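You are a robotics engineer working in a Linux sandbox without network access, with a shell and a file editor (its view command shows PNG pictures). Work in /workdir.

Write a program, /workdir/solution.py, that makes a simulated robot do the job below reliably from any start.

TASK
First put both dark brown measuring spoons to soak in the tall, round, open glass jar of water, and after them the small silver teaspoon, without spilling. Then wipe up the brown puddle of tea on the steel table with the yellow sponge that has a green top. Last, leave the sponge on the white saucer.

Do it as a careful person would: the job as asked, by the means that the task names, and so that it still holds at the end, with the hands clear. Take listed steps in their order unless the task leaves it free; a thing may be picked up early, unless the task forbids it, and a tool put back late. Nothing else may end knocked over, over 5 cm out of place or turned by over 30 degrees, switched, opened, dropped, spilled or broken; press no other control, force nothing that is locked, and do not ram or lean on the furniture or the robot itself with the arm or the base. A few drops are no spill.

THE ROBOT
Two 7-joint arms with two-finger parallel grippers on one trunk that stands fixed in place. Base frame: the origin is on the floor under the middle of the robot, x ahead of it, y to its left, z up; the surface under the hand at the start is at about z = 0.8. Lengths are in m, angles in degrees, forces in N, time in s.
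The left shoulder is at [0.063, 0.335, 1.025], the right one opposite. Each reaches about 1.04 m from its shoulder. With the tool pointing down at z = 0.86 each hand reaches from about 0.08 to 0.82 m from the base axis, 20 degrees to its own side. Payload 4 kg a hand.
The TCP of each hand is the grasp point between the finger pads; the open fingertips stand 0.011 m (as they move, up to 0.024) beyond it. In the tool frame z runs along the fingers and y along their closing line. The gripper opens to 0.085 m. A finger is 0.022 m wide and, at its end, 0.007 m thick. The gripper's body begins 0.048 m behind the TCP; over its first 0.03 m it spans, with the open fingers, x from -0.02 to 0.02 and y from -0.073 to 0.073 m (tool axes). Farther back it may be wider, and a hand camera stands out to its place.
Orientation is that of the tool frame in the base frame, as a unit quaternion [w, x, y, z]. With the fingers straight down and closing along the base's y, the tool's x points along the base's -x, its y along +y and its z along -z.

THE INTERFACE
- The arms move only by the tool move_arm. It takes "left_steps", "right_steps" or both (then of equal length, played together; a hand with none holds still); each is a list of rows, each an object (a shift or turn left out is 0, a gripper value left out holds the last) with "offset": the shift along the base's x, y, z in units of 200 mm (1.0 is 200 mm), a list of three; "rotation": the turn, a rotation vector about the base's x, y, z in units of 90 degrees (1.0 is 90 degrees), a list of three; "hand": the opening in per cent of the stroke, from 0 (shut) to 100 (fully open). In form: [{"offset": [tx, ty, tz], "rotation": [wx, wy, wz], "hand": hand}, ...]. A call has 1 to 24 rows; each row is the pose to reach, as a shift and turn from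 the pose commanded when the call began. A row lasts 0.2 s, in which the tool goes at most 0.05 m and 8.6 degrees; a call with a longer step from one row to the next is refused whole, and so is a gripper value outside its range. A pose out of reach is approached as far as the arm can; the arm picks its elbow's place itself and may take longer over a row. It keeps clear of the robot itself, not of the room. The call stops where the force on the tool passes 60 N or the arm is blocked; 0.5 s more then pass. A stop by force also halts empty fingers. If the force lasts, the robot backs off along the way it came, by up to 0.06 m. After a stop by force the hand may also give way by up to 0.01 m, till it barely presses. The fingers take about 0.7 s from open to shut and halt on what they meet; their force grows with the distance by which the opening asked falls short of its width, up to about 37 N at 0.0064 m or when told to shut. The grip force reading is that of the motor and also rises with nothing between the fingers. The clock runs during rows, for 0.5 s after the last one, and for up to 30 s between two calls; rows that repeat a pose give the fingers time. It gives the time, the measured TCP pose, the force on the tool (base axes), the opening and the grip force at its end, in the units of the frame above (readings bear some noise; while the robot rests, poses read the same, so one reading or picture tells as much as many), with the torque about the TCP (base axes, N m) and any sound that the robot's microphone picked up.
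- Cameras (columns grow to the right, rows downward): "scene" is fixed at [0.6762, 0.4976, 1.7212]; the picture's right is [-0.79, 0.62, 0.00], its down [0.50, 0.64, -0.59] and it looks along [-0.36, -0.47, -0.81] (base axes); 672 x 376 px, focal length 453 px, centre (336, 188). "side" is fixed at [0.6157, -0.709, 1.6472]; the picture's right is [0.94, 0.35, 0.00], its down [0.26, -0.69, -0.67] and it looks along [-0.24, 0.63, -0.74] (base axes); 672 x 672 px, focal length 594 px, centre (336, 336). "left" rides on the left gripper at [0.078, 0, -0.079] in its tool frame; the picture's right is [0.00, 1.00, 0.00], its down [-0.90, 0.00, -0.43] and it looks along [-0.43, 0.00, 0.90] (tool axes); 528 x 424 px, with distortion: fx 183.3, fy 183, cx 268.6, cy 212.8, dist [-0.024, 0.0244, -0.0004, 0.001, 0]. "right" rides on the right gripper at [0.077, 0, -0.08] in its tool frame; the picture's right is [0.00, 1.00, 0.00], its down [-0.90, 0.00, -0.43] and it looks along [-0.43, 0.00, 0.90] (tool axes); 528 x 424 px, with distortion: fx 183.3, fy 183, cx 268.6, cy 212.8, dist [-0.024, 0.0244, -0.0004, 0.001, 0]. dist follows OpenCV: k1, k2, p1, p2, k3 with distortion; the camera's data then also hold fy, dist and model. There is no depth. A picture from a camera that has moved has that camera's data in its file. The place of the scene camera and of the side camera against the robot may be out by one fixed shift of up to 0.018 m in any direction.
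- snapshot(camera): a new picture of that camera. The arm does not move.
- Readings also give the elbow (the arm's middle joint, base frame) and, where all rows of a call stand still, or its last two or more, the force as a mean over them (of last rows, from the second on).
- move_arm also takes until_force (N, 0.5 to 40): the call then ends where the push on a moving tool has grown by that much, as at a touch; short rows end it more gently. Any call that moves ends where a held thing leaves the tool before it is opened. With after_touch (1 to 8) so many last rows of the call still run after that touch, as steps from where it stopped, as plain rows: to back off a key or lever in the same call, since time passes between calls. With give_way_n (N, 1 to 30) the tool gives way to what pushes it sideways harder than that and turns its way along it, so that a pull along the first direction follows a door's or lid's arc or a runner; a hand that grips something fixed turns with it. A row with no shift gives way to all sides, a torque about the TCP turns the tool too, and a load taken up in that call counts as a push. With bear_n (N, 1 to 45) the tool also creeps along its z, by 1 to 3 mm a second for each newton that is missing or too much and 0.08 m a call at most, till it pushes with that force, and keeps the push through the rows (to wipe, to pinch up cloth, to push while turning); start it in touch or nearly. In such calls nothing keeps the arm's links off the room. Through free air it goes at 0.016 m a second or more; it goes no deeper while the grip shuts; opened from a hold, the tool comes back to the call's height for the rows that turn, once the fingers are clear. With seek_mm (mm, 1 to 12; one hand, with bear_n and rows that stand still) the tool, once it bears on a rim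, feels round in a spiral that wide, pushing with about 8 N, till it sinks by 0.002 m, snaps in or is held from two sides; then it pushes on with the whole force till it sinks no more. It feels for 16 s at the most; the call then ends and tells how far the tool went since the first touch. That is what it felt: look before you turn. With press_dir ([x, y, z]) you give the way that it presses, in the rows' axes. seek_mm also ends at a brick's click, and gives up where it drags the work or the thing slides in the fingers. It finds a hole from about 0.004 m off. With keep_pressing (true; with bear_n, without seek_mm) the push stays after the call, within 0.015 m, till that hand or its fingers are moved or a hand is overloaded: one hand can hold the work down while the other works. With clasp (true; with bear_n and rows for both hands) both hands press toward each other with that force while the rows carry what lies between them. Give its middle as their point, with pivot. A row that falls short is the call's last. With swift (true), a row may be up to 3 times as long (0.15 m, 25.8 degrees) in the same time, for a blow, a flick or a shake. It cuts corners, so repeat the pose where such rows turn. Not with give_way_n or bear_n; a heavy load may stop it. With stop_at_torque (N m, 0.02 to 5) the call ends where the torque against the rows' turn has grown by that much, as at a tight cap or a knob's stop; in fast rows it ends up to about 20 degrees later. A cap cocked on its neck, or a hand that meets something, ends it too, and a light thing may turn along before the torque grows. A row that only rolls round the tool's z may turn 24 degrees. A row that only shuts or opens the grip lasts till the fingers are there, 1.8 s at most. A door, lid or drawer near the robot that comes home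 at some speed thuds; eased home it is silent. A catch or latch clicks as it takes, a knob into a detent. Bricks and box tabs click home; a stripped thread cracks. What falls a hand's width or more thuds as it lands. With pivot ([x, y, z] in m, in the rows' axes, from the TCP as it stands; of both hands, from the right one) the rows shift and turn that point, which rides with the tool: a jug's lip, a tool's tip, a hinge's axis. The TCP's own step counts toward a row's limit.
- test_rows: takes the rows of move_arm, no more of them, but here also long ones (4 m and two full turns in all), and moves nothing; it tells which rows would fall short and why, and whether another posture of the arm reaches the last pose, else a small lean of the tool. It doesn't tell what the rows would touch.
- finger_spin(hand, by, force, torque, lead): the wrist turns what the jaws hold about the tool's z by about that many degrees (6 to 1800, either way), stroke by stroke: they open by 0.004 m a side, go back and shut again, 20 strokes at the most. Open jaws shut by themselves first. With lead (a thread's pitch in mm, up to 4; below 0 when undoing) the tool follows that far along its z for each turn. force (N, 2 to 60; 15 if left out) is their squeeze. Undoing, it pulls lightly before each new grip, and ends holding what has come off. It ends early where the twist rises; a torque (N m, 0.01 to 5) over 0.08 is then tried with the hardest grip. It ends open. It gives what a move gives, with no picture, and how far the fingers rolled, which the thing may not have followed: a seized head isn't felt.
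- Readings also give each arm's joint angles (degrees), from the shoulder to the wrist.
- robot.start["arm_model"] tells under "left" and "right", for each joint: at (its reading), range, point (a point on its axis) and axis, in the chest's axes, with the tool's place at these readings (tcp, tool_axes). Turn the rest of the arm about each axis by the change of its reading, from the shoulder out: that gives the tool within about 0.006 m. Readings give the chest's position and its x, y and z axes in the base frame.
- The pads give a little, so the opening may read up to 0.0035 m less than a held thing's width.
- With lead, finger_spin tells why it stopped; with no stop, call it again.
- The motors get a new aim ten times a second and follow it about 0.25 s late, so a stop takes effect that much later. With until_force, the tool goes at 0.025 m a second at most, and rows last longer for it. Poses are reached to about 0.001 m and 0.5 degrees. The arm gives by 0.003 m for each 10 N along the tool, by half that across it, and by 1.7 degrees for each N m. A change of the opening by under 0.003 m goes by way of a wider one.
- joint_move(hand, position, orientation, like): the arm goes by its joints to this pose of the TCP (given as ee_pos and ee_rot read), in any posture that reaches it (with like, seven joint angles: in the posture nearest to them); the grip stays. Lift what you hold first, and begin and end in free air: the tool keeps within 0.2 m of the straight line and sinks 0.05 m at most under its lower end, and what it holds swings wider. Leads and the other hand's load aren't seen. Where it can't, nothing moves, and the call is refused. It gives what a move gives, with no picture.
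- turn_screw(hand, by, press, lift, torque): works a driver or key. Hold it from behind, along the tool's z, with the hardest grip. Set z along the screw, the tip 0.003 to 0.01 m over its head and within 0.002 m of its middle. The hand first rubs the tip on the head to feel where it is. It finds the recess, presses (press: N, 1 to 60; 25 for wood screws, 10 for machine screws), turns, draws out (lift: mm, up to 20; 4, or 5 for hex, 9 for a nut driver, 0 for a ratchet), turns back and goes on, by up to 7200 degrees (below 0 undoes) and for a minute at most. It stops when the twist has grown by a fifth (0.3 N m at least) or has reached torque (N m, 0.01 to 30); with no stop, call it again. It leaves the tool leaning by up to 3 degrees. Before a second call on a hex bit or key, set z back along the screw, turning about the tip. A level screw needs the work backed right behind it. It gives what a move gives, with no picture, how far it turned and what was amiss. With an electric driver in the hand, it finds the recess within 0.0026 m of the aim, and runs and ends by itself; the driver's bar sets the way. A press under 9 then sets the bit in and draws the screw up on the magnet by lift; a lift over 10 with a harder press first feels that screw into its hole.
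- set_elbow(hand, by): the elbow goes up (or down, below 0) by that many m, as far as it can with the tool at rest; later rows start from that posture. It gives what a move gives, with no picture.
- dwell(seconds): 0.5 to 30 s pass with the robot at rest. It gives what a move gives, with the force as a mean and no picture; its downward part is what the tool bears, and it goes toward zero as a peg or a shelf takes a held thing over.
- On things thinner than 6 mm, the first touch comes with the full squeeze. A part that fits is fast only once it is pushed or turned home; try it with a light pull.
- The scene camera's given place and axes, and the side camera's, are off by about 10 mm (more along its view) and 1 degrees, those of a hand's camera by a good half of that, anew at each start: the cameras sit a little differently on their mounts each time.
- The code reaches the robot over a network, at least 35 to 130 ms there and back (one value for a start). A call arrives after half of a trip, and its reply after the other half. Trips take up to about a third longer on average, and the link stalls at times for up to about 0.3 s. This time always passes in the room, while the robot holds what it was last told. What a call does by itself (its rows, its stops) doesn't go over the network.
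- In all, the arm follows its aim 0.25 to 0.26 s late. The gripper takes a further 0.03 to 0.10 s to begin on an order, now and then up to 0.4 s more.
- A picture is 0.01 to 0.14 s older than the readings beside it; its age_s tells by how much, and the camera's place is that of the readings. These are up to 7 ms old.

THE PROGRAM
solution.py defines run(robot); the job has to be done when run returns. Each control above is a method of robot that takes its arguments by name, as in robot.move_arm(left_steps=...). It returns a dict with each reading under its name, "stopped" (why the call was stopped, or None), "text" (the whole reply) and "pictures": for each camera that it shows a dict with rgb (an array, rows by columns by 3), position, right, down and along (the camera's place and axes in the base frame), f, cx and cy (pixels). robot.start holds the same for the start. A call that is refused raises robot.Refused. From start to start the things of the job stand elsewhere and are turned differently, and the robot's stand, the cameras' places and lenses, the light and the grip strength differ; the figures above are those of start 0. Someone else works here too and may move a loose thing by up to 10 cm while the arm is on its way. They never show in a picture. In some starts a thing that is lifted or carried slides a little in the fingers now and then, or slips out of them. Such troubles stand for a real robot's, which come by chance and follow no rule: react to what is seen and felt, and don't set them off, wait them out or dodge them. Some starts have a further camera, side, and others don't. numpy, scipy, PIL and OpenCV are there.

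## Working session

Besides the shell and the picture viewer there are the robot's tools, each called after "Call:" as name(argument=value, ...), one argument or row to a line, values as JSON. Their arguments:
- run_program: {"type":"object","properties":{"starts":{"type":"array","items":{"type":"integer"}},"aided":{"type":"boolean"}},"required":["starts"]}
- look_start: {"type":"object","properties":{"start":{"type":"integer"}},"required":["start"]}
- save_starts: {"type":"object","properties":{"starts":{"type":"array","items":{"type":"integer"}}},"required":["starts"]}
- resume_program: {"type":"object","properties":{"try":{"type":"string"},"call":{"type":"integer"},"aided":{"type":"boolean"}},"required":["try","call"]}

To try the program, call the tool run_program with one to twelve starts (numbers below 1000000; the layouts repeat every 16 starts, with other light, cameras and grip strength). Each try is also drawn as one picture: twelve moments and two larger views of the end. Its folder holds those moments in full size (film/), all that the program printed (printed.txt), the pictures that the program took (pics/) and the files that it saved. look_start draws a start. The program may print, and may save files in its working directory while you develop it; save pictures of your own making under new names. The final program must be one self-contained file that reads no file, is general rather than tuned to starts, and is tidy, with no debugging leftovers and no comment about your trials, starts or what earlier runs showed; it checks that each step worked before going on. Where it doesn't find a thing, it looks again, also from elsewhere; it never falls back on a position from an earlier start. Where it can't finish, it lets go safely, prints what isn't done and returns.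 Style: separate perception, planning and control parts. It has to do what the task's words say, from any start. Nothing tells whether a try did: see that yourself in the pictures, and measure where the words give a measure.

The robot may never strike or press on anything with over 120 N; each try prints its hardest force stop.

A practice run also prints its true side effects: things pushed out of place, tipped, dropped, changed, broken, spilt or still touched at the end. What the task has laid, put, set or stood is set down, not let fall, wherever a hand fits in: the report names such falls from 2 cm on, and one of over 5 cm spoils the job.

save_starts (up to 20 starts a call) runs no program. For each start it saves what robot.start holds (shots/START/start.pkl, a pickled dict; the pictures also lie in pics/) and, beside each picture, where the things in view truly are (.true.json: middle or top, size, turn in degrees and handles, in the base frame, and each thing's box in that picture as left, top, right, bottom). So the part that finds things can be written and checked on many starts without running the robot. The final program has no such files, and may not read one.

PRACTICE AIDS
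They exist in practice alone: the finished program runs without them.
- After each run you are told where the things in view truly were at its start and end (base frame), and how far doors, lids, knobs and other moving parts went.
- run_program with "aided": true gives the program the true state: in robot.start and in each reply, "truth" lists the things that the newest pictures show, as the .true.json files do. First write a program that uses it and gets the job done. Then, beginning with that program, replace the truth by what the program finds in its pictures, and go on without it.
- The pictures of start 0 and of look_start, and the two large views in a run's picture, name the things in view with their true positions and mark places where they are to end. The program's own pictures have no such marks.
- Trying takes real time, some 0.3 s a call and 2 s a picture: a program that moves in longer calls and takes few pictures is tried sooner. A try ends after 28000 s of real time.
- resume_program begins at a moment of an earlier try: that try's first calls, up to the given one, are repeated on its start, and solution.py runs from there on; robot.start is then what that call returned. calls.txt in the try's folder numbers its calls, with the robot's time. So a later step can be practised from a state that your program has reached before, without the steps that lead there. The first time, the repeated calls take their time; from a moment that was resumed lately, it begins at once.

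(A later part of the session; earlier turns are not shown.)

```bash
cd /workdir && cat src/f_job.py
```

```text
# ======================================================================================
# The job
# ======================================================================================

SPOONS_TO_SOAK = {MEASURING_SPOON: 2, TEASPOON: 1}
SPONGE_SQUEEZE, WIPING_FORCE = 0.047, 6.0
ABOVE_SPONGE = -0.28

# Poses (x, y, z, yaw, pitch) from which the hand cameras see the table; the sets are used in turn.
SURVEYS = (
    {"right": ((0.45, -0.22, 1.12, -60, 0), (0.58, -0.10, 1.10, -180, -10), (0.40, -0.36, 1.10, -180, 0)),
     "left": ((0.45, 0.25, 1.12, 60, 0), (0.60, 0.22, 1.10, 180, -10), (0.36, 0.12, 1.10, 180, 0),
              (0.38, 0.42, 1.10, 180, 0))},
    {"right": ((0.55, -0.36, 1.11, -150, 0), (0.56, -0.02, 1.11, -220, 0), (0.34, -0.12, 1.10, -150, 0)),
     "left": ((0.56, 0.42, 1.11, 150, 0), (0.58, 0.08, 1.11, 220, 0), (0.44, 0.18, 1.10, 270, 0),
              (0.32, 0.28, 1.10, 150, 0))},
)


def needed(thing, trouble):
    if thing is None:
        raise Setback(trouble)
    return thing


class Job:
    """The left hand does the spoons and the right hand the sponge. Each step can be run again after a setback."""

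    def __init__(self, robot):
        self.robot = robot
        self.left, self.right = self.arms = Arm(robot, "left"), Arm(robot, "right")
        self.scene = Scene()
        self.soaking = {kind.name: 0 for kind in SPOONS_TO_SOAK}
        self.lifted = set()
        self.surveys = itertools.cycle(SURVEYS)
        self.sidesteps = (0.012 * np.append(heading(angle), 0) for angle in itertools.count(0, 137))

    # ---- Getting about ----

    def space(self, arm, *handled):
        other = self.right if arm is self.left else self.left
        return Space(self.scene, arm.side, other.line, arm.load and arm.load.points, handled)

    def cruise(self, arm):
        return LOW_CRUISE if arm is self.right and arm.load else HIGH_CRUISE

    def go(self, arm, way, opening=None):
        arm.move(needed(way, f"the {arm.side} hand has no free way"), opening=opening)
        if not arm.load and arm.pose[2] > HANDLES_TOP_Z + 0.07:
            arm.straighten()

    def travel(self, arm, goal, *handled, opening=None):
        self.go(arm, self.space(arm, *handled).route(arm.pose, goal, arm.body, self.cruise(arm)), opening)

    def park(self, arm):
        outward = -MIRROR[arm.side]
        goal = np.array([0.45, 0.42 * outward, 1.13, outward * np.clip(outward * arm.pose[3], 60, 270), 0, 0])
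        if not arm.is_at(goal, 0.06, 15):
            self.travel(arm, goal)

    def go_to_look(self, arm, targets, spots, liked_yaw=None, opening=None):
        self.go(arm, way_to_look(self.space(arm), arm.pose, arm.body, self.cruise(arm), targets, spots, liked_yaw,
                                 lowest=-0.15 if arm.load else -0.55), opening)

    def look(self, arm, targets, spots, **options):
        """A view of the targets from near the first good spot, never twice from the very same place."""
        self.go_to_look(arm, targets, spots + next(self.sidesteps), **options)
        return arm.view().down_to(ABOVE_SPONGE) if arm.load else arm.view()

    def look_down_on(self, arm, middle, radius, heights=(0.24, 0.3), **options):
        outward = bearing(middle - shoulder(arm.side)[:2])
        return self.look(arm, ring(middle, radius, TABLE_Z), spots_over(middle, heights, outward), **options)

    def look_from_both_sides(self, arm, targets, heights, **options):
        """Two views, from a little to the left and to the right of the targets."""
        middle = targets[:, :2].mean(0)
        outward = bearing(middle - shoulder(arm.side)[:2])
        return [self.look(arm, targets, spots_over(middle + aside * heading(outward + 90), heights, outward), **options)
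                for aside in (0.045, -0.045)]

    # ---- Finding the things ----

    def sweep(self):
        """Views of the whole table, for each arm."""
        views = {arm: [] for arm in self.arms}
        survey = next(self.surveys)
        for arm in (self.right, self.left):
            for pose in np.pad(survey[arm.side], ((0, 0), (0, 1))):
                with contextlib.suppress(Setback):
                    self.go(arm, self.space(arm).route(arm.pose, pose, hand_points(FULL_OPENING), HIGH_CRUISE), FULL_OPENING)
                    views[arm].append(arm.view())
            self.park(arm)
        return views

    def get_bearings(self):
        """The first look at the table, which also calibrates the hand cameras."""
        first = {arm: View(self.robot.start["pictures"][arm.side], arm.pose, arm.mount) for arm in self.arms}
        calibrations = {arm: Calibration([first[arm], *views]) for arm, views in self.sweep().items()}

        def all_views():
            return [view.with_mount(camera.mount) for camera in calibrations.values() for view in camera.views]

        landmarks = find_landmarks(all_views())
        for arm, camera in calibrations.items():
            camera.refine(landmarks)
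            arm.mount = camera.mount
        self.find_things(all_views())

    def find_things(self, views):
        scene = self.scene
        finders = {"jar": find_jar, "saucer": find_saucer, "sponge": lambda *where: find_sponge(*where, scene.saucer)}
        for name, find in finders.items():
            if (found := find(views, TABLE_GRID)) is not None:
                setattr(scene, name, found)
        scene.spoons = []
        for kind, count in SPOONS_TO_SOAK.items():
            if count > self.soaking[kind.name]:
                scene.spoons += find_spoons(views, kind, TABLE_GRID, count - self.soaking[kind.name], scene)
        if scene.puddle is None:
            scene.puddle = find_puddle(views, scene.sponge)
        scene.note_open_ground()

    def look_into_jar(self):
        """Two views from over the jar, which tell where it is and how the measuring spoons stand in it."""
        scene, jar = self.scene, needed(self.scene.jar, "the jar is not found")
        targets = np.vstack([ring(jar, JAR_RADIUS, TABLE_Z), [[*jar, JAR_RIM_Z]]])
        views = self.look_from_both_sides(self.left, targets, (0.37, 0.41), liked_yaw=180)
        scene.jar = needed(find_jar(views, grid_round(jar, 0.17)), "the jar is not where it was")
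        scene.standing = find_standing(views, scene.jar, MEASURING_SPOON, SPOONS_TO_SOAK[MEASURING_SPOON])
        return views

    # ---- The spoons ----

    def soak(self, kind):
        """Sees to it that all spoons of this kind soak in the jar."""
        needed(self.scene.jar, "the jar is not found")
        while self.soaking[kind.name] < SPOONS_TO_SOAK[kind]:
            if spoon := self.look_at_spoon(kind):
                self.dip_spoon(self.pick_spoon(kind, spoon))
                self.check_spoon_soaks(kind)
            elif kind.name in self.lifted and self.count_in_jar(kind, self.look_into_jar()) > self.soaking[kind.name]:
                self.soaking[kind.name] += 1
            else:
                raise Setback(f"no {kind.name} is found")

    def count_in_jar(self, kind, views):
        return len(self.scene.standing if kind.dark else find_standing(views, self.scene.jar, kind, 1))

    def check_spoon_soaks(self, kind):
        self.park(self.right)
        views, known = self.look_into_jar(), self.scene.lying(kind)
        if self.count_in_jar(kind, views) < self.soaking[kind.name]:
            seen = find_spoons(views, kind, grid_round(self.scene.jar, 0.24), len(known) + 1, self.scene)
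            if any(all(distance(spoon.middle, other.middle) > 0.02 for other in known) for spoon in seen):
                self.soaking[kind.name] -= 1
                raise Setback(f"the {kind.name} did not stay in the jar")

    def look_at_spoon(self, kind):
        """The leftmost spoon of this kind as it lies now, seen from close by; None if there is none."""
        scene = self.scene
        spoon = best_of((spoon.middle[1], spoon) for spoon in scene.lying(kind))
        if spoon is None:
            return None
        view = self.look(self.left, [spoon.point(0), spoon.point(kind.length)],
                         spots_over(spoon.middle, (0.24, 0.3), spoon.angle), liked_yaw=(spoon.angle + 180) % 360)
        seen = find_spoons([view], kind, grid_round(spoon.middle, 0.22), len(scene.lying(kind)), scene)
        scene.update_spoons(seen)
        return best_of((-distance(other.middle, spoon.middle), other) for other in seen)

    def pick_spoon(self, kind, spoon):
        arm, name = self.left, kind.name
        for _ in range(3):
            grasp = needed(spoon_grasp(self.space(arm, spoon), spoon), f"the hand can't get at the {name}")
            if self.straddle(spoon, grasp):
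                self.lifted.add(name)
                return self.pinch(spoon, grasp)
            arm.rise(0.05)
            spoon = needed(self.look_at_spoon(kind), f"the {name} is not where it was")
        raise Setback(f"the fingers don't get round the {name}")

    def straddle(self, spoon, grasp):
        """Brings the fingertips down to the table; True if the spoon's handle lies between them."""
        arm = self.left
        self.travel(arm, grasp.above(0.04), spoon, opening=grasp.opening)
        arm.trim(grasp.above(0.04))
        if arm.touch(grasp.above(0.005), 0.005):
            return False
        arm.touch(grasp.above(-0.005), 0.001)
        return (arm.pose[2] < grasp.pose[2] + 0.002
                and still_there(arm.view().down_to(0.28), SPOON_OUTLINES[spoon.kind], spoon.place, 0.004))

    def pinch(self, spoon, grasp):
        arm, kind = self.left, spoon.kind
        arm.move(shifted(arm.pose, dz=0.0008), step=0.002)
        arm.set_opening(0)
        if abs(arm.opening - kind.width(kind.grip_at)) > 0.004:
            arm.set_opening(grasp.opening)
            raise Setback(f"the fingers missed the {kind.name}")
        hold = Hold.taken(spoon, grasp.pose)
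        arm.load = Load(hold.points(), grasp)
        self.scene.spoons.remove(spoon)
        arm.rise(0.05)
        return hold

    def jar_has_moved(self):
        jar, view = self.scene.jar, self.right.view()
        if still_there(view, WATER_OUTLINE, np.append(jar, 0), 0.004):
            return False
        self.scene.jar = needed(find_jar([view], grid_round(jar, 0.17), least=0.25), "the jar is not where it was")
        return distance(jar, self.scene.jar) > 0.005

    def dip_spoon(self, hold):
        """Lowers the spoon into the jar, bowl first and as far as the hand fits, and lets go there.

        The right camera watches the jar, which the left one can't see meanwhile.
        """
        arm, yaw, blocked = self.left, None, []
        for _ in range(8):
            dip = needed(plan_dip(self.space(arm, self.scene.jar), hold, yaw, blocked), "the spoon has no way into the jar")
            yaw = dip.release[3]
            self.travel(arm, dip.over)
            arm.trim(dip.over)
            self.go_to_look(self.right, ring(self.scene.jar, 0.08, WATER_Z), spots_beside_jar(self.scene.jar, yaw))
            jar_moved = self.jar_has_moved()
            planned, hold = hold, needed(find_hold(arm.view(), hold), "the spoon is not seen in the fingers")
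            arm.load.points = hold.points()
            if jar_moved or np.linalg.norm(hold.bowl - planned.bowl) > 0.003:
                continue
            arm.touch(dip.release, 0.005)
            short = arm.pose[2] - dip.release[2]
            if short > 0.01 and dip.bowl_z + short > WATER_Z - 0.015:
                blocked.append(dip.spot)
            elif not self.jar_has_moved():
                arm.let_go(release_opening(hold))
                self.soaking[hold.kind.name] += 1
                arm.rise(0.08)
                return
            arm.move(dip.over, step=0.015)
        raise Setback("the spoon does not go down into the jar")

    # ---- The sponge ----

    def pick_sponge(self):
        arm, scene = self.right, self.scene
        self.park(self.left)
        sponge = needed(scene.sponge, "the sponge is not found")
        for _ in range(3):
            view = self.look_down_on(arm, sponge.middle, 0.055, opening=FULL_OPENING)
            sponge = scene.sponge = needed(find_sponge([view], grid_round(sponge.middle, 0.19), scene.saucer),
                                           "the sponge is not where it was")
            handled = (sponge, scene.saucer) if sponge.raised else (sponge,)
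            grasp = needed(sponge_grasp(self.space(arm, *handled), sponge), "the hand can't get at the sponge")
            self.travel(arm, grasp.above(0.045), *handled)
            if (still_there(arm.view().down_to(0.4), SPONGE_OUTLINES[sponge.bottom_z], sponge.place, 0.004)
                    and not arm.touch(grasp.pose, 0.005)):
                arm.set_opening(SPONGE_SQUEEZE)
                arm.load, scene.sponge = Load(sponge_points(), grasp), None
                arm.rise(0.04)
                return self.check_sponge_held()
            arm.move(grasp.above(0.06), step=0.015)
        raise Setback("the fingers don't get round the sponge")

    def check_sponge_held(self):
        if not sponge_in_fingers(self.right.view()):
            raise Setback("the sponge does not sit well in the fingers")

    def wipe_up(self):
        arm = self.right
        tea = puddle = needed(self.scene.puddle, "the puddle is not found")
        if not arm.load:
            self.pick_sponge()
        for _ in range(4):
            strokes = needed(wiping_strokes(self.space(arm), tea, arm.pose[3], arm.load.grasp.pose[4]),
                             "there is no room to wipe")
            self.travel(arm, shifted(strokes[0], dz=0.035))
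            if not arm.touch(shifted(strokes[0], dz=-0.006), 0.003):
                raise Setback("the sponge did not meet the table")
            arm.move(shifted(strokes[1:], dz=arm.pose[2] - strokes[0, 2]), step=0.01, bear_n=WIPING_FORCE)
            arm.rise(0.05)
            self.check_sponge_held()
            tea = find_tea_left(self.look_from_both_sides(arm, ring(puddle.mean(0), 0.05, TABLE_Z), (0.25, 0.3)), puddle)
            if not len(tea):
                return
        raise Setback("tea is still left on the table")

    def leave_sponge_on_saucer(self):
        arm, scene = self.right, self.scene
        needed(scene.saucer, "the saucer is not found")
        if not arm.load:
            self.pick_sponge()
        for _ in range(3):
            view = self.look_down_on(arm, scene.saucer, 0.06, heights=(0.27, 0.32))
            scene.saucer = needed(find_saucer([view], grid_round(scene.saucer, 0.2)), "the saucer is not where it was")
            grasp = needed(saucer_grasp(self.space(arm, scene.saucer), arm.pose[3], arm.load.grasp.pose[4]),
                           "the hand can't get over the saucer")
            self.travel(arm, grasp.above(0.045), scene.saucer)
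            if still_there(arm.view().down_to(ABOVE_SPONGE), SAUCER_OUTLINE, np.append(scene.saucer, 0), 0.006):
                self.set_down(arm, grasp)
                return self.check_sponge_on_saucer()
        raise Setback("the saucer is not under the sponge")

    def check_sponge_on_saucer(self):
        scene = self.scene
        views, grid = [self.look_down_on(self.right, scene.saucer, SAUCER_RADIUS)], grid_round(scene.saucer, 0.2)
        scene.saucer = needed(find_saucer(views, grid), "the saucer is not where it was")
        scene.sponge = needed(find_sponge(views, grid, scene.saucer), "the sponge is not seen on the saucer")
        if distance(scene.sponge.middle, scene.saucer) > 0.022:
            raise Setback("the sponge is off the saucer's middle")

    # ---- Setting down, and starting over ----

    def set_down(self, arm, grasp):
        """Lowers what the hand holds till it rests, and only then opens."""
        arm.touch(grasp.above(-0.015), 0.003, force=2.0)
        arm.move(shifted(arm.pose, dz=0.0012), step=0.002)
        arm.let_go(grasp.opening)
        arm.rise(0.06)

    def clear_hands(self):
        """Puts back what a hand holds, and takes both hands away from the table."""
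        for arm in (self.right, self.left):
            with contextlib.suppress(Setback):
                if arm.pose[2] < HANDLES_TOP_Z + 0.1:
                    arm.rise(0.04)
                if arm.load:
                    self.travel(arm, arm.load.grasp.above(0.05))
                    self.set_down(arm, arm.load.grasp)
            for _ in range(2):
                with contextlib.suppress(Setback):
                    self.park(arm)

    def persist(self, step, tries=8):
        """Runs a step; after a setback it looks the table over and runs it again. True once it has worked."""
        for attempt in range(tries):
            try:
                if attempt:
                    self.clear_hands()
                    self.find_things([view for views in self.sweep().values() for view in views])
                step()
                return True
            except Setback as setback:
                print(f"Setback: {setback}.")
        self.clear_hands()
        return False


def run(robot):
    job = Job(robot)
    steps = {"find the things": job.get_bearings,
             "put the measuring spoons to soak": lambda: job.soak(MEASURING_SPOON),
             "put the teaspoon to soak": lambda: job.soak(TEASPOON),
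             "wipe up the tea": job.wipe_up,
             "leave the sponge on the saucer": job.leave_sponge_on_saucer}
    not_done = [name for name, step in steps.items() if not job.persist(step)]
    job.clear_hands()
    print("Not done: " + "; ".join(not_done) + "." if not_done else "The job is done.")
```

```bash
cd /workdir && cat src/c_see.py
```

```text
# ======================================================================================
# Perception: pictures and outlines
# ======================================================================================

CELL = 0.0025


@dataclass(frozen=True)
class Cue:
    """What marks a thing's edge: a mix of log colours that is lower inside it or, with no mix, any contrast.

    Edges steeper than faint (per pixel) all count much alike.
    """
    mix: tuple
    faint: float
    blur: float = 0.8

    def edges(self, light):
        """The gradient, and the field that weights() is tested against."""
        channel = cv2.GaussianBlur(light @ np.float32(self.mix or (1 / 3,) * 3), (0, 0), self.blur)
        gradient = np.dstack([cv2.Sobel(channel, cv2.CV_32F, *order, scale=1 / 8) for order in ((1, 0), (0, 1))])
        if self.mix:
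            return gradient, gradient / np.sqrt((gradient**2).sum(2, keepdims=True) + self.faint**2)
        levels = np.clip(gradient * 1000 + 128.5, 0, 255).astype(np.uint8)
        shading = np.dstack([cv2.medianBlur(levels[..., axis].copy(), 15) for axis in (0, 1)])
        gx, gy = np.moveaxis(gradient - (np.float32(shading) - 128) / 1000, 2, 0)
        grain = cv2.GaussianBlur(np.dstack([gx * gx - gy * gy, 2 * gx * gy, gx * gx + gy * gy]), (0, 0), 0.6)
        return gradient, grain / (grain[..., 2:] + self.faint**2)

    def weights(self, normals):
        """Where the normal is zero, any contrast counts against the thing."""
        x, y = normals[..., 0], normals[..., 1]
        return normals if self.mix else np.stack([x * x - y * y, 2 * x * y, x * x + y * y - 1], -1)


DARK = Cue((1 / 3, 1 / 3, 1 / 3), 0.06)
WATER_BLUE = Cue((1, -0.5, -0.5), 0.008, blur=1.2)
GREEN = Cue((1, -1, 0), 0.04)
CONTRAST = Cue((), 0.012)
SILVER = Cue((), 0.02)


def sample(image, pixels):
    flat = pixels.reshape(-1, 2).T[::-1]
    channels = np.moveaxis(np.atleast_3d(image), 2, 0)
    values = [ndimage.map_coordinates(channel, flat, order=1, mode="nearest") for channel in channels]
    return np.stack(values, -1).reshape(*pixels.shape[:-1], -1)


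class View:
    """A picture of a hand camera; mount is the camera's place and rotation vector in the tool frame."""

    def __init__(self, picture, tool_pose, mount):
        self.picture = picture
        self.light = np.log(picture["rgb"].astype(np.float32) + 12)
        self.edges = functools.cache(lambda cue, light=self.light: cue.edges(light))
        self.focal = np.array([picture["f"], picture.get("fy", picture["f"])])
        self.centre = np.array([picture["cx"], picture["cy"]])
        self.distortion = picture.get("dist", np.zeros(5))
        self.last_free_row = picture["cy"] + 0.1 * picture["f"]
        self.place(tool_pose, mount)

    def place(self, tool_pose, mount):
        self.tool_pose, self.mount = tool_pose, mount
        axes = tool_axes(tool_pose)
        self.position = tool_pose[:3] + axes @ mount[:3]
        self.axes = axes @ Rotation.from_rotvec(mount[3:]).as_matrix()
        return self

    def with_mount(self, mount):
        return copy.copy(self).place(self.tool_pose, mount)

    def in_tool_frame(self):
        """The same view for things fixed to the tool, which may lie between the fingers."""
        return self.down_to(1.1).place(np.array([0, 0, 0, 0, 180, 0]), self.mount)

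    def down_to(self, slope):
        """The same view, used only as far as this below the picture's centre (in focal lengths)."""
        view = copy.copy(self)
        view.last_free_row = self.centre[1] + slope * self.focal[1]
        return view

    def project(self, points):
        """Pixels of the points; those behind the camera land far outside the picture."""
        x, y, depth = np.moveaxis((points - self.position) @ self.axes, -1, 0)
        x, y = (np.where(depth > 0.01, np.clip(v / np.maximum(depth, 0.01), -3, 3), 3) for v in (x, y))
        k1, k2, p1, p2, k3 = self.distortion
        r2 = np.minimum(x * x + y * y, 4)
        gain = 1 + r2 * (k1 + r2 * (k2 + r2 * k3))
        bent = [x * gain + 2 * p1 * x * y + p2 * (r2 + 2 * x * x), y * gain + p1 * (r2 + 2 * y * y) + 2 * p2 * x * y]
        return np.stack(bent, -1) * self.focal + self.centre

    def shows(self, pixels):
        """True for pixels inside the picture and above the fingers."""
        return (pixels > 2).all(-1) & (pixels[..., 0] < self.light.shape[1] - 3) & (pixels[..., 1] < self.last_free_row)

    def from_above(self, grid, z):
        """The picture laid flat on a level plane, and the part of that which it shows."""
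        pixels = self.project(np.dstack([grid, np.full(grid.shape[:2], z)])).astype(np.float32)
        return cv2.remap(self.light, pixels, None, cv2.INTER_LINEAR, borderMode=cv2.BORDER_REPLICATE), self.shows(pixels)


def ground_grid(low, high):
    """The (x, y) of each cell of a map; x grows with the column and y with the row."""
    return np.dstack(np.meshgrid(np.arange(low[0], high[0], CELL), np.arange(low[1], high[1], CELL)))


def grid_round(middle, reach):
    return ground_grid(middle[:2] - reach, middle[:2] + reach)


@dataclass
class Outline:
    """Points on a thing's edges, with the edges' directions (anticlockwise as seen).

    part numbers the pieces that are judged apart.
    """
    points: np.ndarray
    tangents: np.ndarray
    part: np.ndarray
    cue: Cue

    @classmethod
    def of(cls, curves, cue, parts=None):
        """From a list of polylines."""
        steps = np.vstack([np.diff(curve, axis=0) for curve in curves])
        return cls(np.vstack([(curve[1:] + curve[:-1]) / 2 for curve in curves]),
                   steps / np.linalg.norm(steps, axis=1, keepdims=True),
                   np.repeat(parts or range(len(curves)), [len(curve) - 1 for curve in curves]), cue)

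    def moved(self, axes, origin):
        """Several axes and origins give a stack of outlines, which are scored all at once."""
        axes = np.swapaxes(axes, -1, -2)
        return replace(self, points=self.points @ axes + origin[..., None, :], tangents=self.tangents @ axes)

    def only(self, chosen):
        return Outline(self.points[chosen], self.tangents[chosen], self.part[chosen], self.cue)

    def with_margin(self, width):
        """The same, with points round it that have to be free of edges."""
        points = self.points + width * self.tangents[:, [1, 0, 2]] * [1, -1, 0]
        clear = np.flatnonzero([distance(point, self.points).min() > 0.9 * width for point in points])[::2]
        return Outline(np.vstack([self.points, points[clear]]), np.vstack([self.tangents, 0 * points[clear]]),
                       np.append(self.part, self.part[clear]), self.cue)

    def at(self, place):
        """Lying at (x, y, angle)."""
        place = np.asarray(place, float)
        return self.moved(turn(2, place[..., 2]), place * [1, 1, 0])

    def projected(self, view):
        """Its pixels, and its outward normals there."""
        pixels = view.project(self.points)
        along = view.project(self.points + 0.001 * self.tangents) - pixels
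        return pixels, along[..., ::-1] * [-1, 1] / (np.linalg.norm(along, axis=-1, keepdims=True) + 1e-9)

    def support(self, view):
        """How well each point lies on an edge of the picture (1 at best), and whether it is in view."""
        pixels, normals = self.projected(view)
        shown = view.shows(pixels)
        return (sample(view.edges(self.cue)[1], pixels) * self.cue.weights(normals)).sum(-1) * shown, shown

    def score(self, views):
        return sum(self.support(view)[0].mean(-1) for view in views)

    def visible_score(self, view, least_share):
        """The mean support of what is in view, for an outline of which a part is hidden."""
        support, shown = self.support(view)
        return support.sum() / max(shown.sum(), least_share * len(shown))

    def part_scores(self, views):
        """The mean support of each part; low for a part of which little is in view."""
        support, shown = np.sum([self.support(view) for view in views], axis=0)
        return np.bincount(self.part, support) / np.maximum(np.bincount(self.part, shown), 0.7 * np.bincount(self.part))

    def nearest_edges(self, view, reach):
        """The strongest edge within reach (pixels) of each point: its pixel, and its normal or zero if there is none."""
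        pixels, normals = self.projected(view)
        steps = np.arange(-reach, reach + 0.1, 0.2)
        rise = (sample(view.edges(self.cue)[0], pixels[:, None] + steps[:, None] * normals[:, None]) * normals[:, None]).sum(-1)
        rise = rise if self.cue.mix else np.abs(rise)
        peak = np.maximum(rise - 0.7 * rise.max(1, keepdims=True), 0) + 1e-9
        found = view.shows(pixels) & (rise.max(1) > np.maximum(rise[:, [0, -1]].max(1), self.cue.faint / 2))
        return pixels + (peak @ steps / peak.sum(1))[:, None] * normals, normals * found[:, None]


def ellipse(middle, half_length, half_width, count, first=0, last=360):
    flat = heading(np.linspace(first, last, count + 1)) * [half_length, half_width]
    return np.column_stack([flat, np.zeros(count + 1)]) + middle


def search(views, outline, grid, angles, count, allowed=True):
    """The likeliest places (x, y, angle) of an outline on a map."""
    parts = [outline.part == part for part in np.unique(outline.part)]
    reach = int(np.linalg.norm(outline.points[:, :2], axis=1).max() / CELL) + 2
    shape = [fft.next_fast_len(size + reach, real=True) for size in grid.shape[:2]]
    spectra = []
    for part in parts:
        flat = [view.from_above(grid, outline.points[part, 2].mean()) for view in views]
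        total = sum(outline.cue.edges(light)[1] * (shown & allowed)[..., None] for light, shown in flat)
        total = total / np.sqrt(np.maximum(sum(shown for _, shown in flat), 1))[..., None]
        spectra.append(fft.rfft2(np.moveaxis(np.float32(total), 2, 0), shape))
    best, best_angle = np.full(grid.shape[:2], -np.inf), np.zeros(grid.shape[:2])
    for angle in angles:
        turned = outline.at((0, 0, angle))
        weights = outline.cue.weights(turned.tangents[:, 1::-1] * [1, -1])
        columns, rows = -np.round(turned.points[:, :2] / CELL).astype(int).T
        kernels = np.zeros((len(parts), weights.shape[1], *shape), np.float32)
        for kernel, part in zip(kernels, parts):
            np.add.at(kernel, (slice(None), rows[part], columns[part]), weights[part].T / part.sum())
        matches = fft.irfft2((fft.rfft2(kernels) * spectra).sum(1), shape)[:, :grid.shape[0], :grid.shape[1]]
        score = matches.mean(0) + matches.min(0)
        best_angle[score > best] = angle
        best = np.maximum(best, score)
    peaks = np.argwhere(best == ndimage.maximum_filter(best, 9))
    peaks = peaks[np.argsort(-best[tuple(peaks.T)])[:count]]
    return [np.array([*grid[row, column], best_angle[row, column]]) for row, column in peaks]


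def climb(score, start, steps):
    """The nearest maximum of a score; steps gives the size of each value's first changes."""
    start, steps = np.asarray(start, float), np.asarray(steps, float)
    simplex = np.vstack([np.zeros(len(steps)), np.eye(len(steps))])
    result = optimize.minimize(lambda change: -score(start + change * steps), simplex[0], method="Nelder-Mead",
                               options={"initial_simplex": simplex, "xatol": 0.03, "fatol": 1e-3})
    return start + result.x * steps


def fit_to_edges(model, start, spread, reaches):
    """The values that lay a model on the pictures' edges; model(values) lists (view, outline, weight)."""
    def misfit(change, values, edges):
        values = values + change * spread
        offsets = [weight * ((view.project(outline.points) - pixels) * normals).sum(1)
                   for (view, outline, weight), (pixels, normals) in zip(model(values), edges)]
        return np.concatenate([*offsets, (values - start) / spread])

    values = start
    for reach in reaches:
        edges = [outline.nearest_edges(view, reach) for view, outline, _ in model(values)]
        fit = optimize.least_squares(misfit, np.zeros(len(start)), loss="soft_l1", args=(values, edges), max_nfev=8)
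        values = values + fit.x * spread
    return values


def refine(views, outline, place, reach=0.004):
    """The best place (x, y, angle) near a rough one."""
    steps = np.arange(-reach, reach + 1e-6, 0.002)
    places = place + np.array(list(itertools.product(steps, steps, (-5, -2.5, 0, 2.5, 5))))
    start = places[outline.at(places).score(views).argmax()]
    return climb(lambda place: outline.at(place).score(views), start, [0.001, 0.001, 1])


def locate(views, outline, grid, least, angles=(0,), count=1, allowed=True):
    """(quality, place) of up to count places where each part of the outline scores well enough, best first."""
    places = [refine(views, outline, place) for place in search(views, outline, grid, angles, count + 2, allowed)]
    found = []
    for quality, place in sorted(((outline.at(place).part_scores(views).min(), place) for place in places),
                                 key=lambda entry: -entry[0]):
        if quality >= least and all(distance(place, other) > 0.015 for _, other in found):
            found.append((quality, place))
    return found[:count]


# ======================================================================================
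# Perception: the cameras' mounts
# ======================================================================================

def pad_outline():
    """The edges of the wide open finger pads that a hand's own camera sees, in the tool frame."""
    near, far, tip, root = 0.0125, -0.0105, 0.0107, -0.0281
    face, bevel, back = 0.04285, 0.0434, 0.0487
    lines = np.array([[(near, bevel, root + 0.002), (near, bevel, tip - 0.003)],
                      [(near - 0.003, bevel, tip), (far + 0.003, face, tip)],
                      [(far, face, tip - 0.003), (far, face, root + 0.003)],
                      [(near, back, tip - 0.013), (near, back, root + 0.002)],
                      [(near, back - 0.001, root), (near, bevel + 0.001, root)]])
    lines = np.vstack([lines, lines[:, ::-1] * [1, -1, 1]])
    return Outline.of([np.linspace(a, b, 5 + int(np.linalg.norm(b - a) / 0.002)) for a, b in lines], DARK)


def stated_mount(picture, tool_pose):
    axes = tool_axes(tool_pose)
    turned = np.array([picture[name] for name in ("right", "down", "along")]) @ axes
    return np.concatenate([(picture["position"] - tool_pose[:3]) @ axes, Rotation.from_matrix(turned.T).as_rotvec()])


class Calibration:
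    """Finds how a hand camera really sits, from views taken with the fingers wide open."""

    def __init__(self, views):
        """The fingers, which stay put while all else blurs in the pictures' mean, give the camera's shift."""
        mean = {**views[0].picture, "rgb": np.mean([view.picture["rgb"] for view in views], 0)}
        self.views, self.pads = views, pad_outline()
        self.fingers = View(mean, views[0].tool_pose, views[0].mount).in_tool_frame()
        roughly = replace(self.pads, cue=replace(DARK, blur=2.5))
        shifts = itertools.product(*(np.arange(-reach, reach, 0.003) for reach in (0.021, 0.018, 0.027)))
        self.mount = max((self.fingers.mount + [*shift, 0, 0, 0] for shift in shifts),
                         key=lambda mount: roughly.score([self.fingers.with_mount(mount)]))
        self.refine([], tilt_spread=0.0005)

    def refine(self, things, tilt_spread=0.009):
        """Things on the table, as (outline, place), give its tilt: all views must show them at one place."""
        def model(values):
            mount, places = values[:6], values[6:].reshape(-1, 3)
            views = [view.with_mount(mount) for view in self.views]
            outlines = [outline.at(place) for (outline, _), place in zip(things, places)]
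            return [(self.fingers.with_mount(mount), self.pads, 3.0), *itertools.product(views, outlines, [1.0])]

        start = np.concatenate([self.mount, *(place for _, place in things)])
        spread = np.array([0.01] * 3 + [tilt_spread] * 3 + [0.02, 0.02, 10] * len(things))
        self.mount = fit_to_edges(model, start, spread, (5, 3.5, 2.5, 2))[:6]


# ======================================================================================
# Perception: the things
# ======================================================================================

def spoon_outline(kind):
    """The spoon's middle is over the origin and its bowl lies along x."""
    along = np.arange(0, kind.handle[-1][0], 0.003)
    right = np.column_stack([along, -kind.width(along) / 2, TABLE_Z + kind.height(along)])
    left = (right * [1, -1, 1])[::-1]
    bowl = [ellipse([kind.bowl_at, 0, TABLE_Z + kind.bowl_height], kind.bowl_length / 2, kind.bowl_width / 2, 18, *arc)
            for arc in ((-160, 0), (0, 160))]
    outline = Outline.of([right, left, np.linspace(left[-1], right[0], 7), *bowl], DARK if kind.dark else SILVER,
                         [0, 0, 0, 1, 2])
    return outline.at((-kind.length / 2, 0, 0))


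def circle_outline(radius, z, cue):
    return Outline.of([ellipse([0, 0, z], radius, radius, 40, first, first + 180) for first in (0, 180)], cue)


def sponge_outline(bottom_z):
    corners = np.array([[x * SPONGE_LENGTH / 2, y * SPONGE_WIDTH / 2, bottom_z + SPONGE_HEIGHT]
                        for x, y in ((-1, -1), (1, -1), (1, 1), (-1, 1), (-1, -1))])
    return Outline.of([np.linspace(a, b, 21)[2:-2] for a, b in itertools.pairwise(corners)], GREEN, [0, 1, 0, 1])


SPOON_OUTLINES = {kind: spoon_outline(kind) for kind in (MEASURING_SPOON, FACE_DOWN_SPOON, TEASPOON)}
LYING_OUTLINES = {**SPOON_OUTLINES, TEASPOON: SPOON_OUTLINES[TEASPOON].with_margin(0.012)}
WATER_OUTLINE = circle_outline(0.0473, WATER_Z, WATER_BLUE)
SAUCER_OUTLINE = circle_outline(SAUCER_RADIUS, TABLE_Z + SAUCER_HEIGHT, CONTRAST)
SPONGE_OUTLINES = {bottom_z: sponge_outline(bottom_z) for bottom_z in (TABLE_Z, SAUCER_BED_Z)}
TABLE_GRID = ground_grid((0.15, -0.68), (0.95, 0.68))
ALL_ANGLES = np.arange(0, 360, 5)


def find_landmarks(views):
    """The plainest things on the table, as (outline, place); they show up even through roughly known cameras."""
    wanted = ((SPOON_OUTLINES[MEASURING_SPOON], ALL_ANGLES, 2), (SAUCER_OUTLINE, (0,), 1))
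    return [(outline, place) for outline, angles, count in wanted
            for _, place in locate(views, outline, TABLE_GRID, 0.4, angles, count)]


def find_jar(views, grid, least=0.45):
    """The glass hardly shows, but the water's surface does."""
    return next((place[:2] for _, place in locate(views, WATER_OUTLINE, grid, least)), None)


def find_saucer(views, grid):
    return next((place[:2] for _, place in locate(views, SAUCER_OUTLINE, grid, 0.6)), None)


def find_sponge(views, grid, saucer):
    """The sponge, on the table or on the saucer."""
    found = [(quality, Sponge(place[:2], place[2], bottom_z)) for bottom_z, outline in SPONGE_OUTLINES.items()
             for quality, place in locate(views, outline, grid, 0.4, np.arange(0, 180, 9))]
    return best_of((quality, sponge) for quality, sponge in found
                   if sponge.raised == (saucer is not None and distance(sponge.middle, saucer) < SAUCER_RADIUS + 0.015))


def sponge_in_fingers(view):
    """True if the sponge's green top runs evenly through the fingers."""
    view = view.in_tool_frame()
    along = np.arange(-0.07, 0.07, 0.002)
    light = sample(view.light, view.project(np.outer(along, [1, 0, 0]) + [0, 0, -0.004]))
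    green = along[light[:, 1] - light[:, 0] > 0.15]
    return len(green) > 30 and abs(green.mean()) < 0.012


def find_spoons(views, kind, grid, count, scene):
    """Up to count spoons of a kind that lie on the table, the surest first."""
    allowed = np.ones(grid.shape[:2], bool)
    for thing, a, b, radius, _ in scene.blocks():
        if not (isinstance(thing, Spoon) and thing.kind.name == kind.name) and thing is not scene.saucer:
            allowed &= segment_distance(grid, a, b) > radius + 0.004
    found, least = [], 0.5 if kind.dark else 0.25 if len(views) < 3 else 0.16
    for way in WAYS_TO_LIE[kind]:
        if sum(quality > 0.8 for quality, _ in found) < count:
            places = locate(views, LYING_OUTLINES[way], grid, least, ALL_ANGLES, count, allowed)
            found += [(quality, Spoon(way, place[:2], place[2])) for quality, place in places]
    spoons = []
    for _, spoon in sorted(found, key=lambda entry: -entry[0]):
        if all(distance(spoon.middle, other.middle) > 0.015 for other in spoons):
            spoons.append(spoon)
    return spoons[:count]


def still_there(view, outline, place, reach):
    """True if a thing, of which a part may be hidden, lies within reach of where it was seen."""
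    place_now = refine([view], outline, place, reach)
    return outline.at(place_now).visible_score(view, 0.3) > 0.45 and distance(place_now, place) < 1.5 * reach


def find_hold(view, hold):
    """The spoon as it now sits in the fingers, where it may have slid and pivoted; None if it isn't seen."""
    view, whole = view.in_tool_frame(), SPOON_OUTLINES[hold.kind]
    beyond_fingers = whole.only(whole.points[:, 0] + hold.kind.length / 2 > hold.kind.grip_at + 0.014)

    def outline(slip):
        slipped = hold.slipped(*slip)
        return beyond_fingers.moved(slipped.axes, slipped.origin)

    def match(slip):
        return outline(slip).visible_score(view, 0.4) - abs(slip[0]) / 400 - abs(slip[1]) * 4

    trials = itertools.product(np.arange(-40, 31, 2.0), np.arange(-0.018, 0.013, 0.002), [0], [-1, 0, 1], [0])
    slip = fit_to_edges(lambda slip: [(view, outline(slip), 2.0)], np.array(max(trials, key=match)),
                        np.array([10, 0.005, 0.0005, 1, 0.0005]), (4, 3, 2))
    return hold.slipped(*slip) if outline(slip).visible_score(view, 0.4) > 0.4 else None


def standing_out(view, kind):
    """For each pixel, from 0 to 1, how much darker (or, for silver, brighter) it is than its surroundings."""
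    grey = view.picture["rgb"].mean(2).astype(np.uint8)
    rise = view.light.mean(2) - np.log(cv2.medianBlur(grey, 61) + 12.0)
    return np.clip(-rise / 0.2 if kind.dark else rise / 0.1, 0, 1).astype(np.float32)


def possible_stands(kind):
    """All ways (bowl, end) in which a spoon may stand in the jar, from the jar's axis."""
    def disc(radius, step):
        points = np.array(list(itertools.product(np.arange(-radius, radius + 1e-6, step), repeat=2)))
        return points[np.linalg.norm(points, axis=1) <= radius]

    floor = JAR_FLOOR_Z + kind.bowl_length / 2
    bowls = np.array([[*spot, z] for spot in disc(0.033, 0.004) for z in (floor, floor + 0.016, floor + 0.032)])
    ends = disc(0.064, 0.004)
    bowls, ends = np.repeat(bowls, len(ends), 0), np.tile(ends, (len(bowls), 1))
    rise = np.sqrt(np.maximum(kind.bowl_at**2 - distance(bowls, ends) ** 2, 0))
    return np.stack([bowls, np.column_stack([ends, bowls[:, 2] + rise])], 1)


def find_standing(views, jar, kind, most):
    """The spoons of a kind that stand in the jar, from views of its inside: lines that stand out in all of them."""
    low, step = np.array([-0.07, -0.07, TABLE_Z]), np.array([0.002, 0.002, 0.004])
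    voxels = np.moveaxis(np.indices((71, 71, 58)), 0, -1) * step + low + [*jar, 0]
    stands = possible_stands(kind)
    images, pixels = [standing_out(view, kind) for view in views], [view.project(voxels) for view in views]
    found = []
    while len(found) < most:
        filled = np.min([sample(image, at)[..., 0] for image, at in zip(images, pixels)], 0)
        wide = ndimage.uniform_filter(filled, (11, 11, 5))

        def along(values, share):
            points = stands[:, 0] + share * (stands[:, 1] - stands[:, 0])
            return values[tuple(np.round((points - low) / step).astype(int).T)]

        scores = (sum(along(filled, share) for share in np.linspace(0.1, 0.97, 16)) + 4 * along(wide, 0)) / 20
        if scores.max() < 0.5:
            break
        found.append(stands[scores.argmax()])
        for view, image in zip(views, images):
            centres, radii = standing_spheres(found[-1:])
            centres = centres + [*jar, 0]
            sizes = (radii + 0.002) * view.focal[0] / ((centres - view.position) @ view.axes[:, 2])
            for centre, size in zip(view.project(centres), sizes):
                cv2.circle(image, np.round(centre).astype(int).tolist(), round(size), 0.2, -1)
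    return found


def standing_spheres(standing):
    """Centres and radii of balls that together make up the measuring spoons in the jar."""
    kind = MEASURING_SPOON
    along = np.append(np.arange(0, kind.handle[-1][0], 0.006), kind.bowl_at)
    radii = np.append(kind.width(along[:-1]) / 2, kind.bowl_width / 2)
    centres = [end + np.outer(along / kind.bowl_at, bowl - end) for bowl, end in standing]
    return np.reshape(centres, (-1, 3)), np.tile(radii, len(standing))


def tea_patches(views, grid, least_tint):
    """The patches of the table that are tinted like tea, each as its cells' (x, y), the largest first.

    A tint has to show in most of the views that cover it, which leaves out what the steel mirrors.
    """
    tints = []
    for view in views:
        light, shown = view.from_above(grid, TABLE_Z)
        tint = -np.diff(cv2.GaussianBlur(light, (0, 0), 0.8), axis=2)
        tints.append(np.where(shown[..., None], tint - (np.median(tint[shown], 0) if shown.any() else 0), np.inf))
    covering = np.isfinite(tints).sum(0)
    middle = np.take_along_axis(np.sort(tints, 0), np.maximum(covering - 1, 0)[None] // 2, 0)[0]
    red, yellow = np.moveaxis(np.where(covering > 1, middle, 0), 2, 0)
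    labels, count = ndimage.label((yellow > least_tint) & (red > 0) & (red < yellow))
    return sorted((grid[labels == label] for label in range(1, count + 1)), key=len, reverse=True)


def find_puddle(views, sponge):
    patches = [patch for patch in tea_patches(views, TABLE_GRID, 0.11)
               if len(patch) * CELL**2 > 0.001 and (sponge is None or distance(patch.mean(0), sponge.middle) > 0.065)]
    return next(iter(patches), None)


def find_tea_left(views, puddle):
    """The cells in and round the puddle's place that still show tea."""
    patches = tea_patches(views, grid_round(puddle.mean(0), 0.15), 0.07)
    return np.vstack([np.zeros((0, 2))] + [patch for patch in patches if len(patch) >= 3
                                           and distance(patch.mean(0), puddle).min() < 0.04])
```

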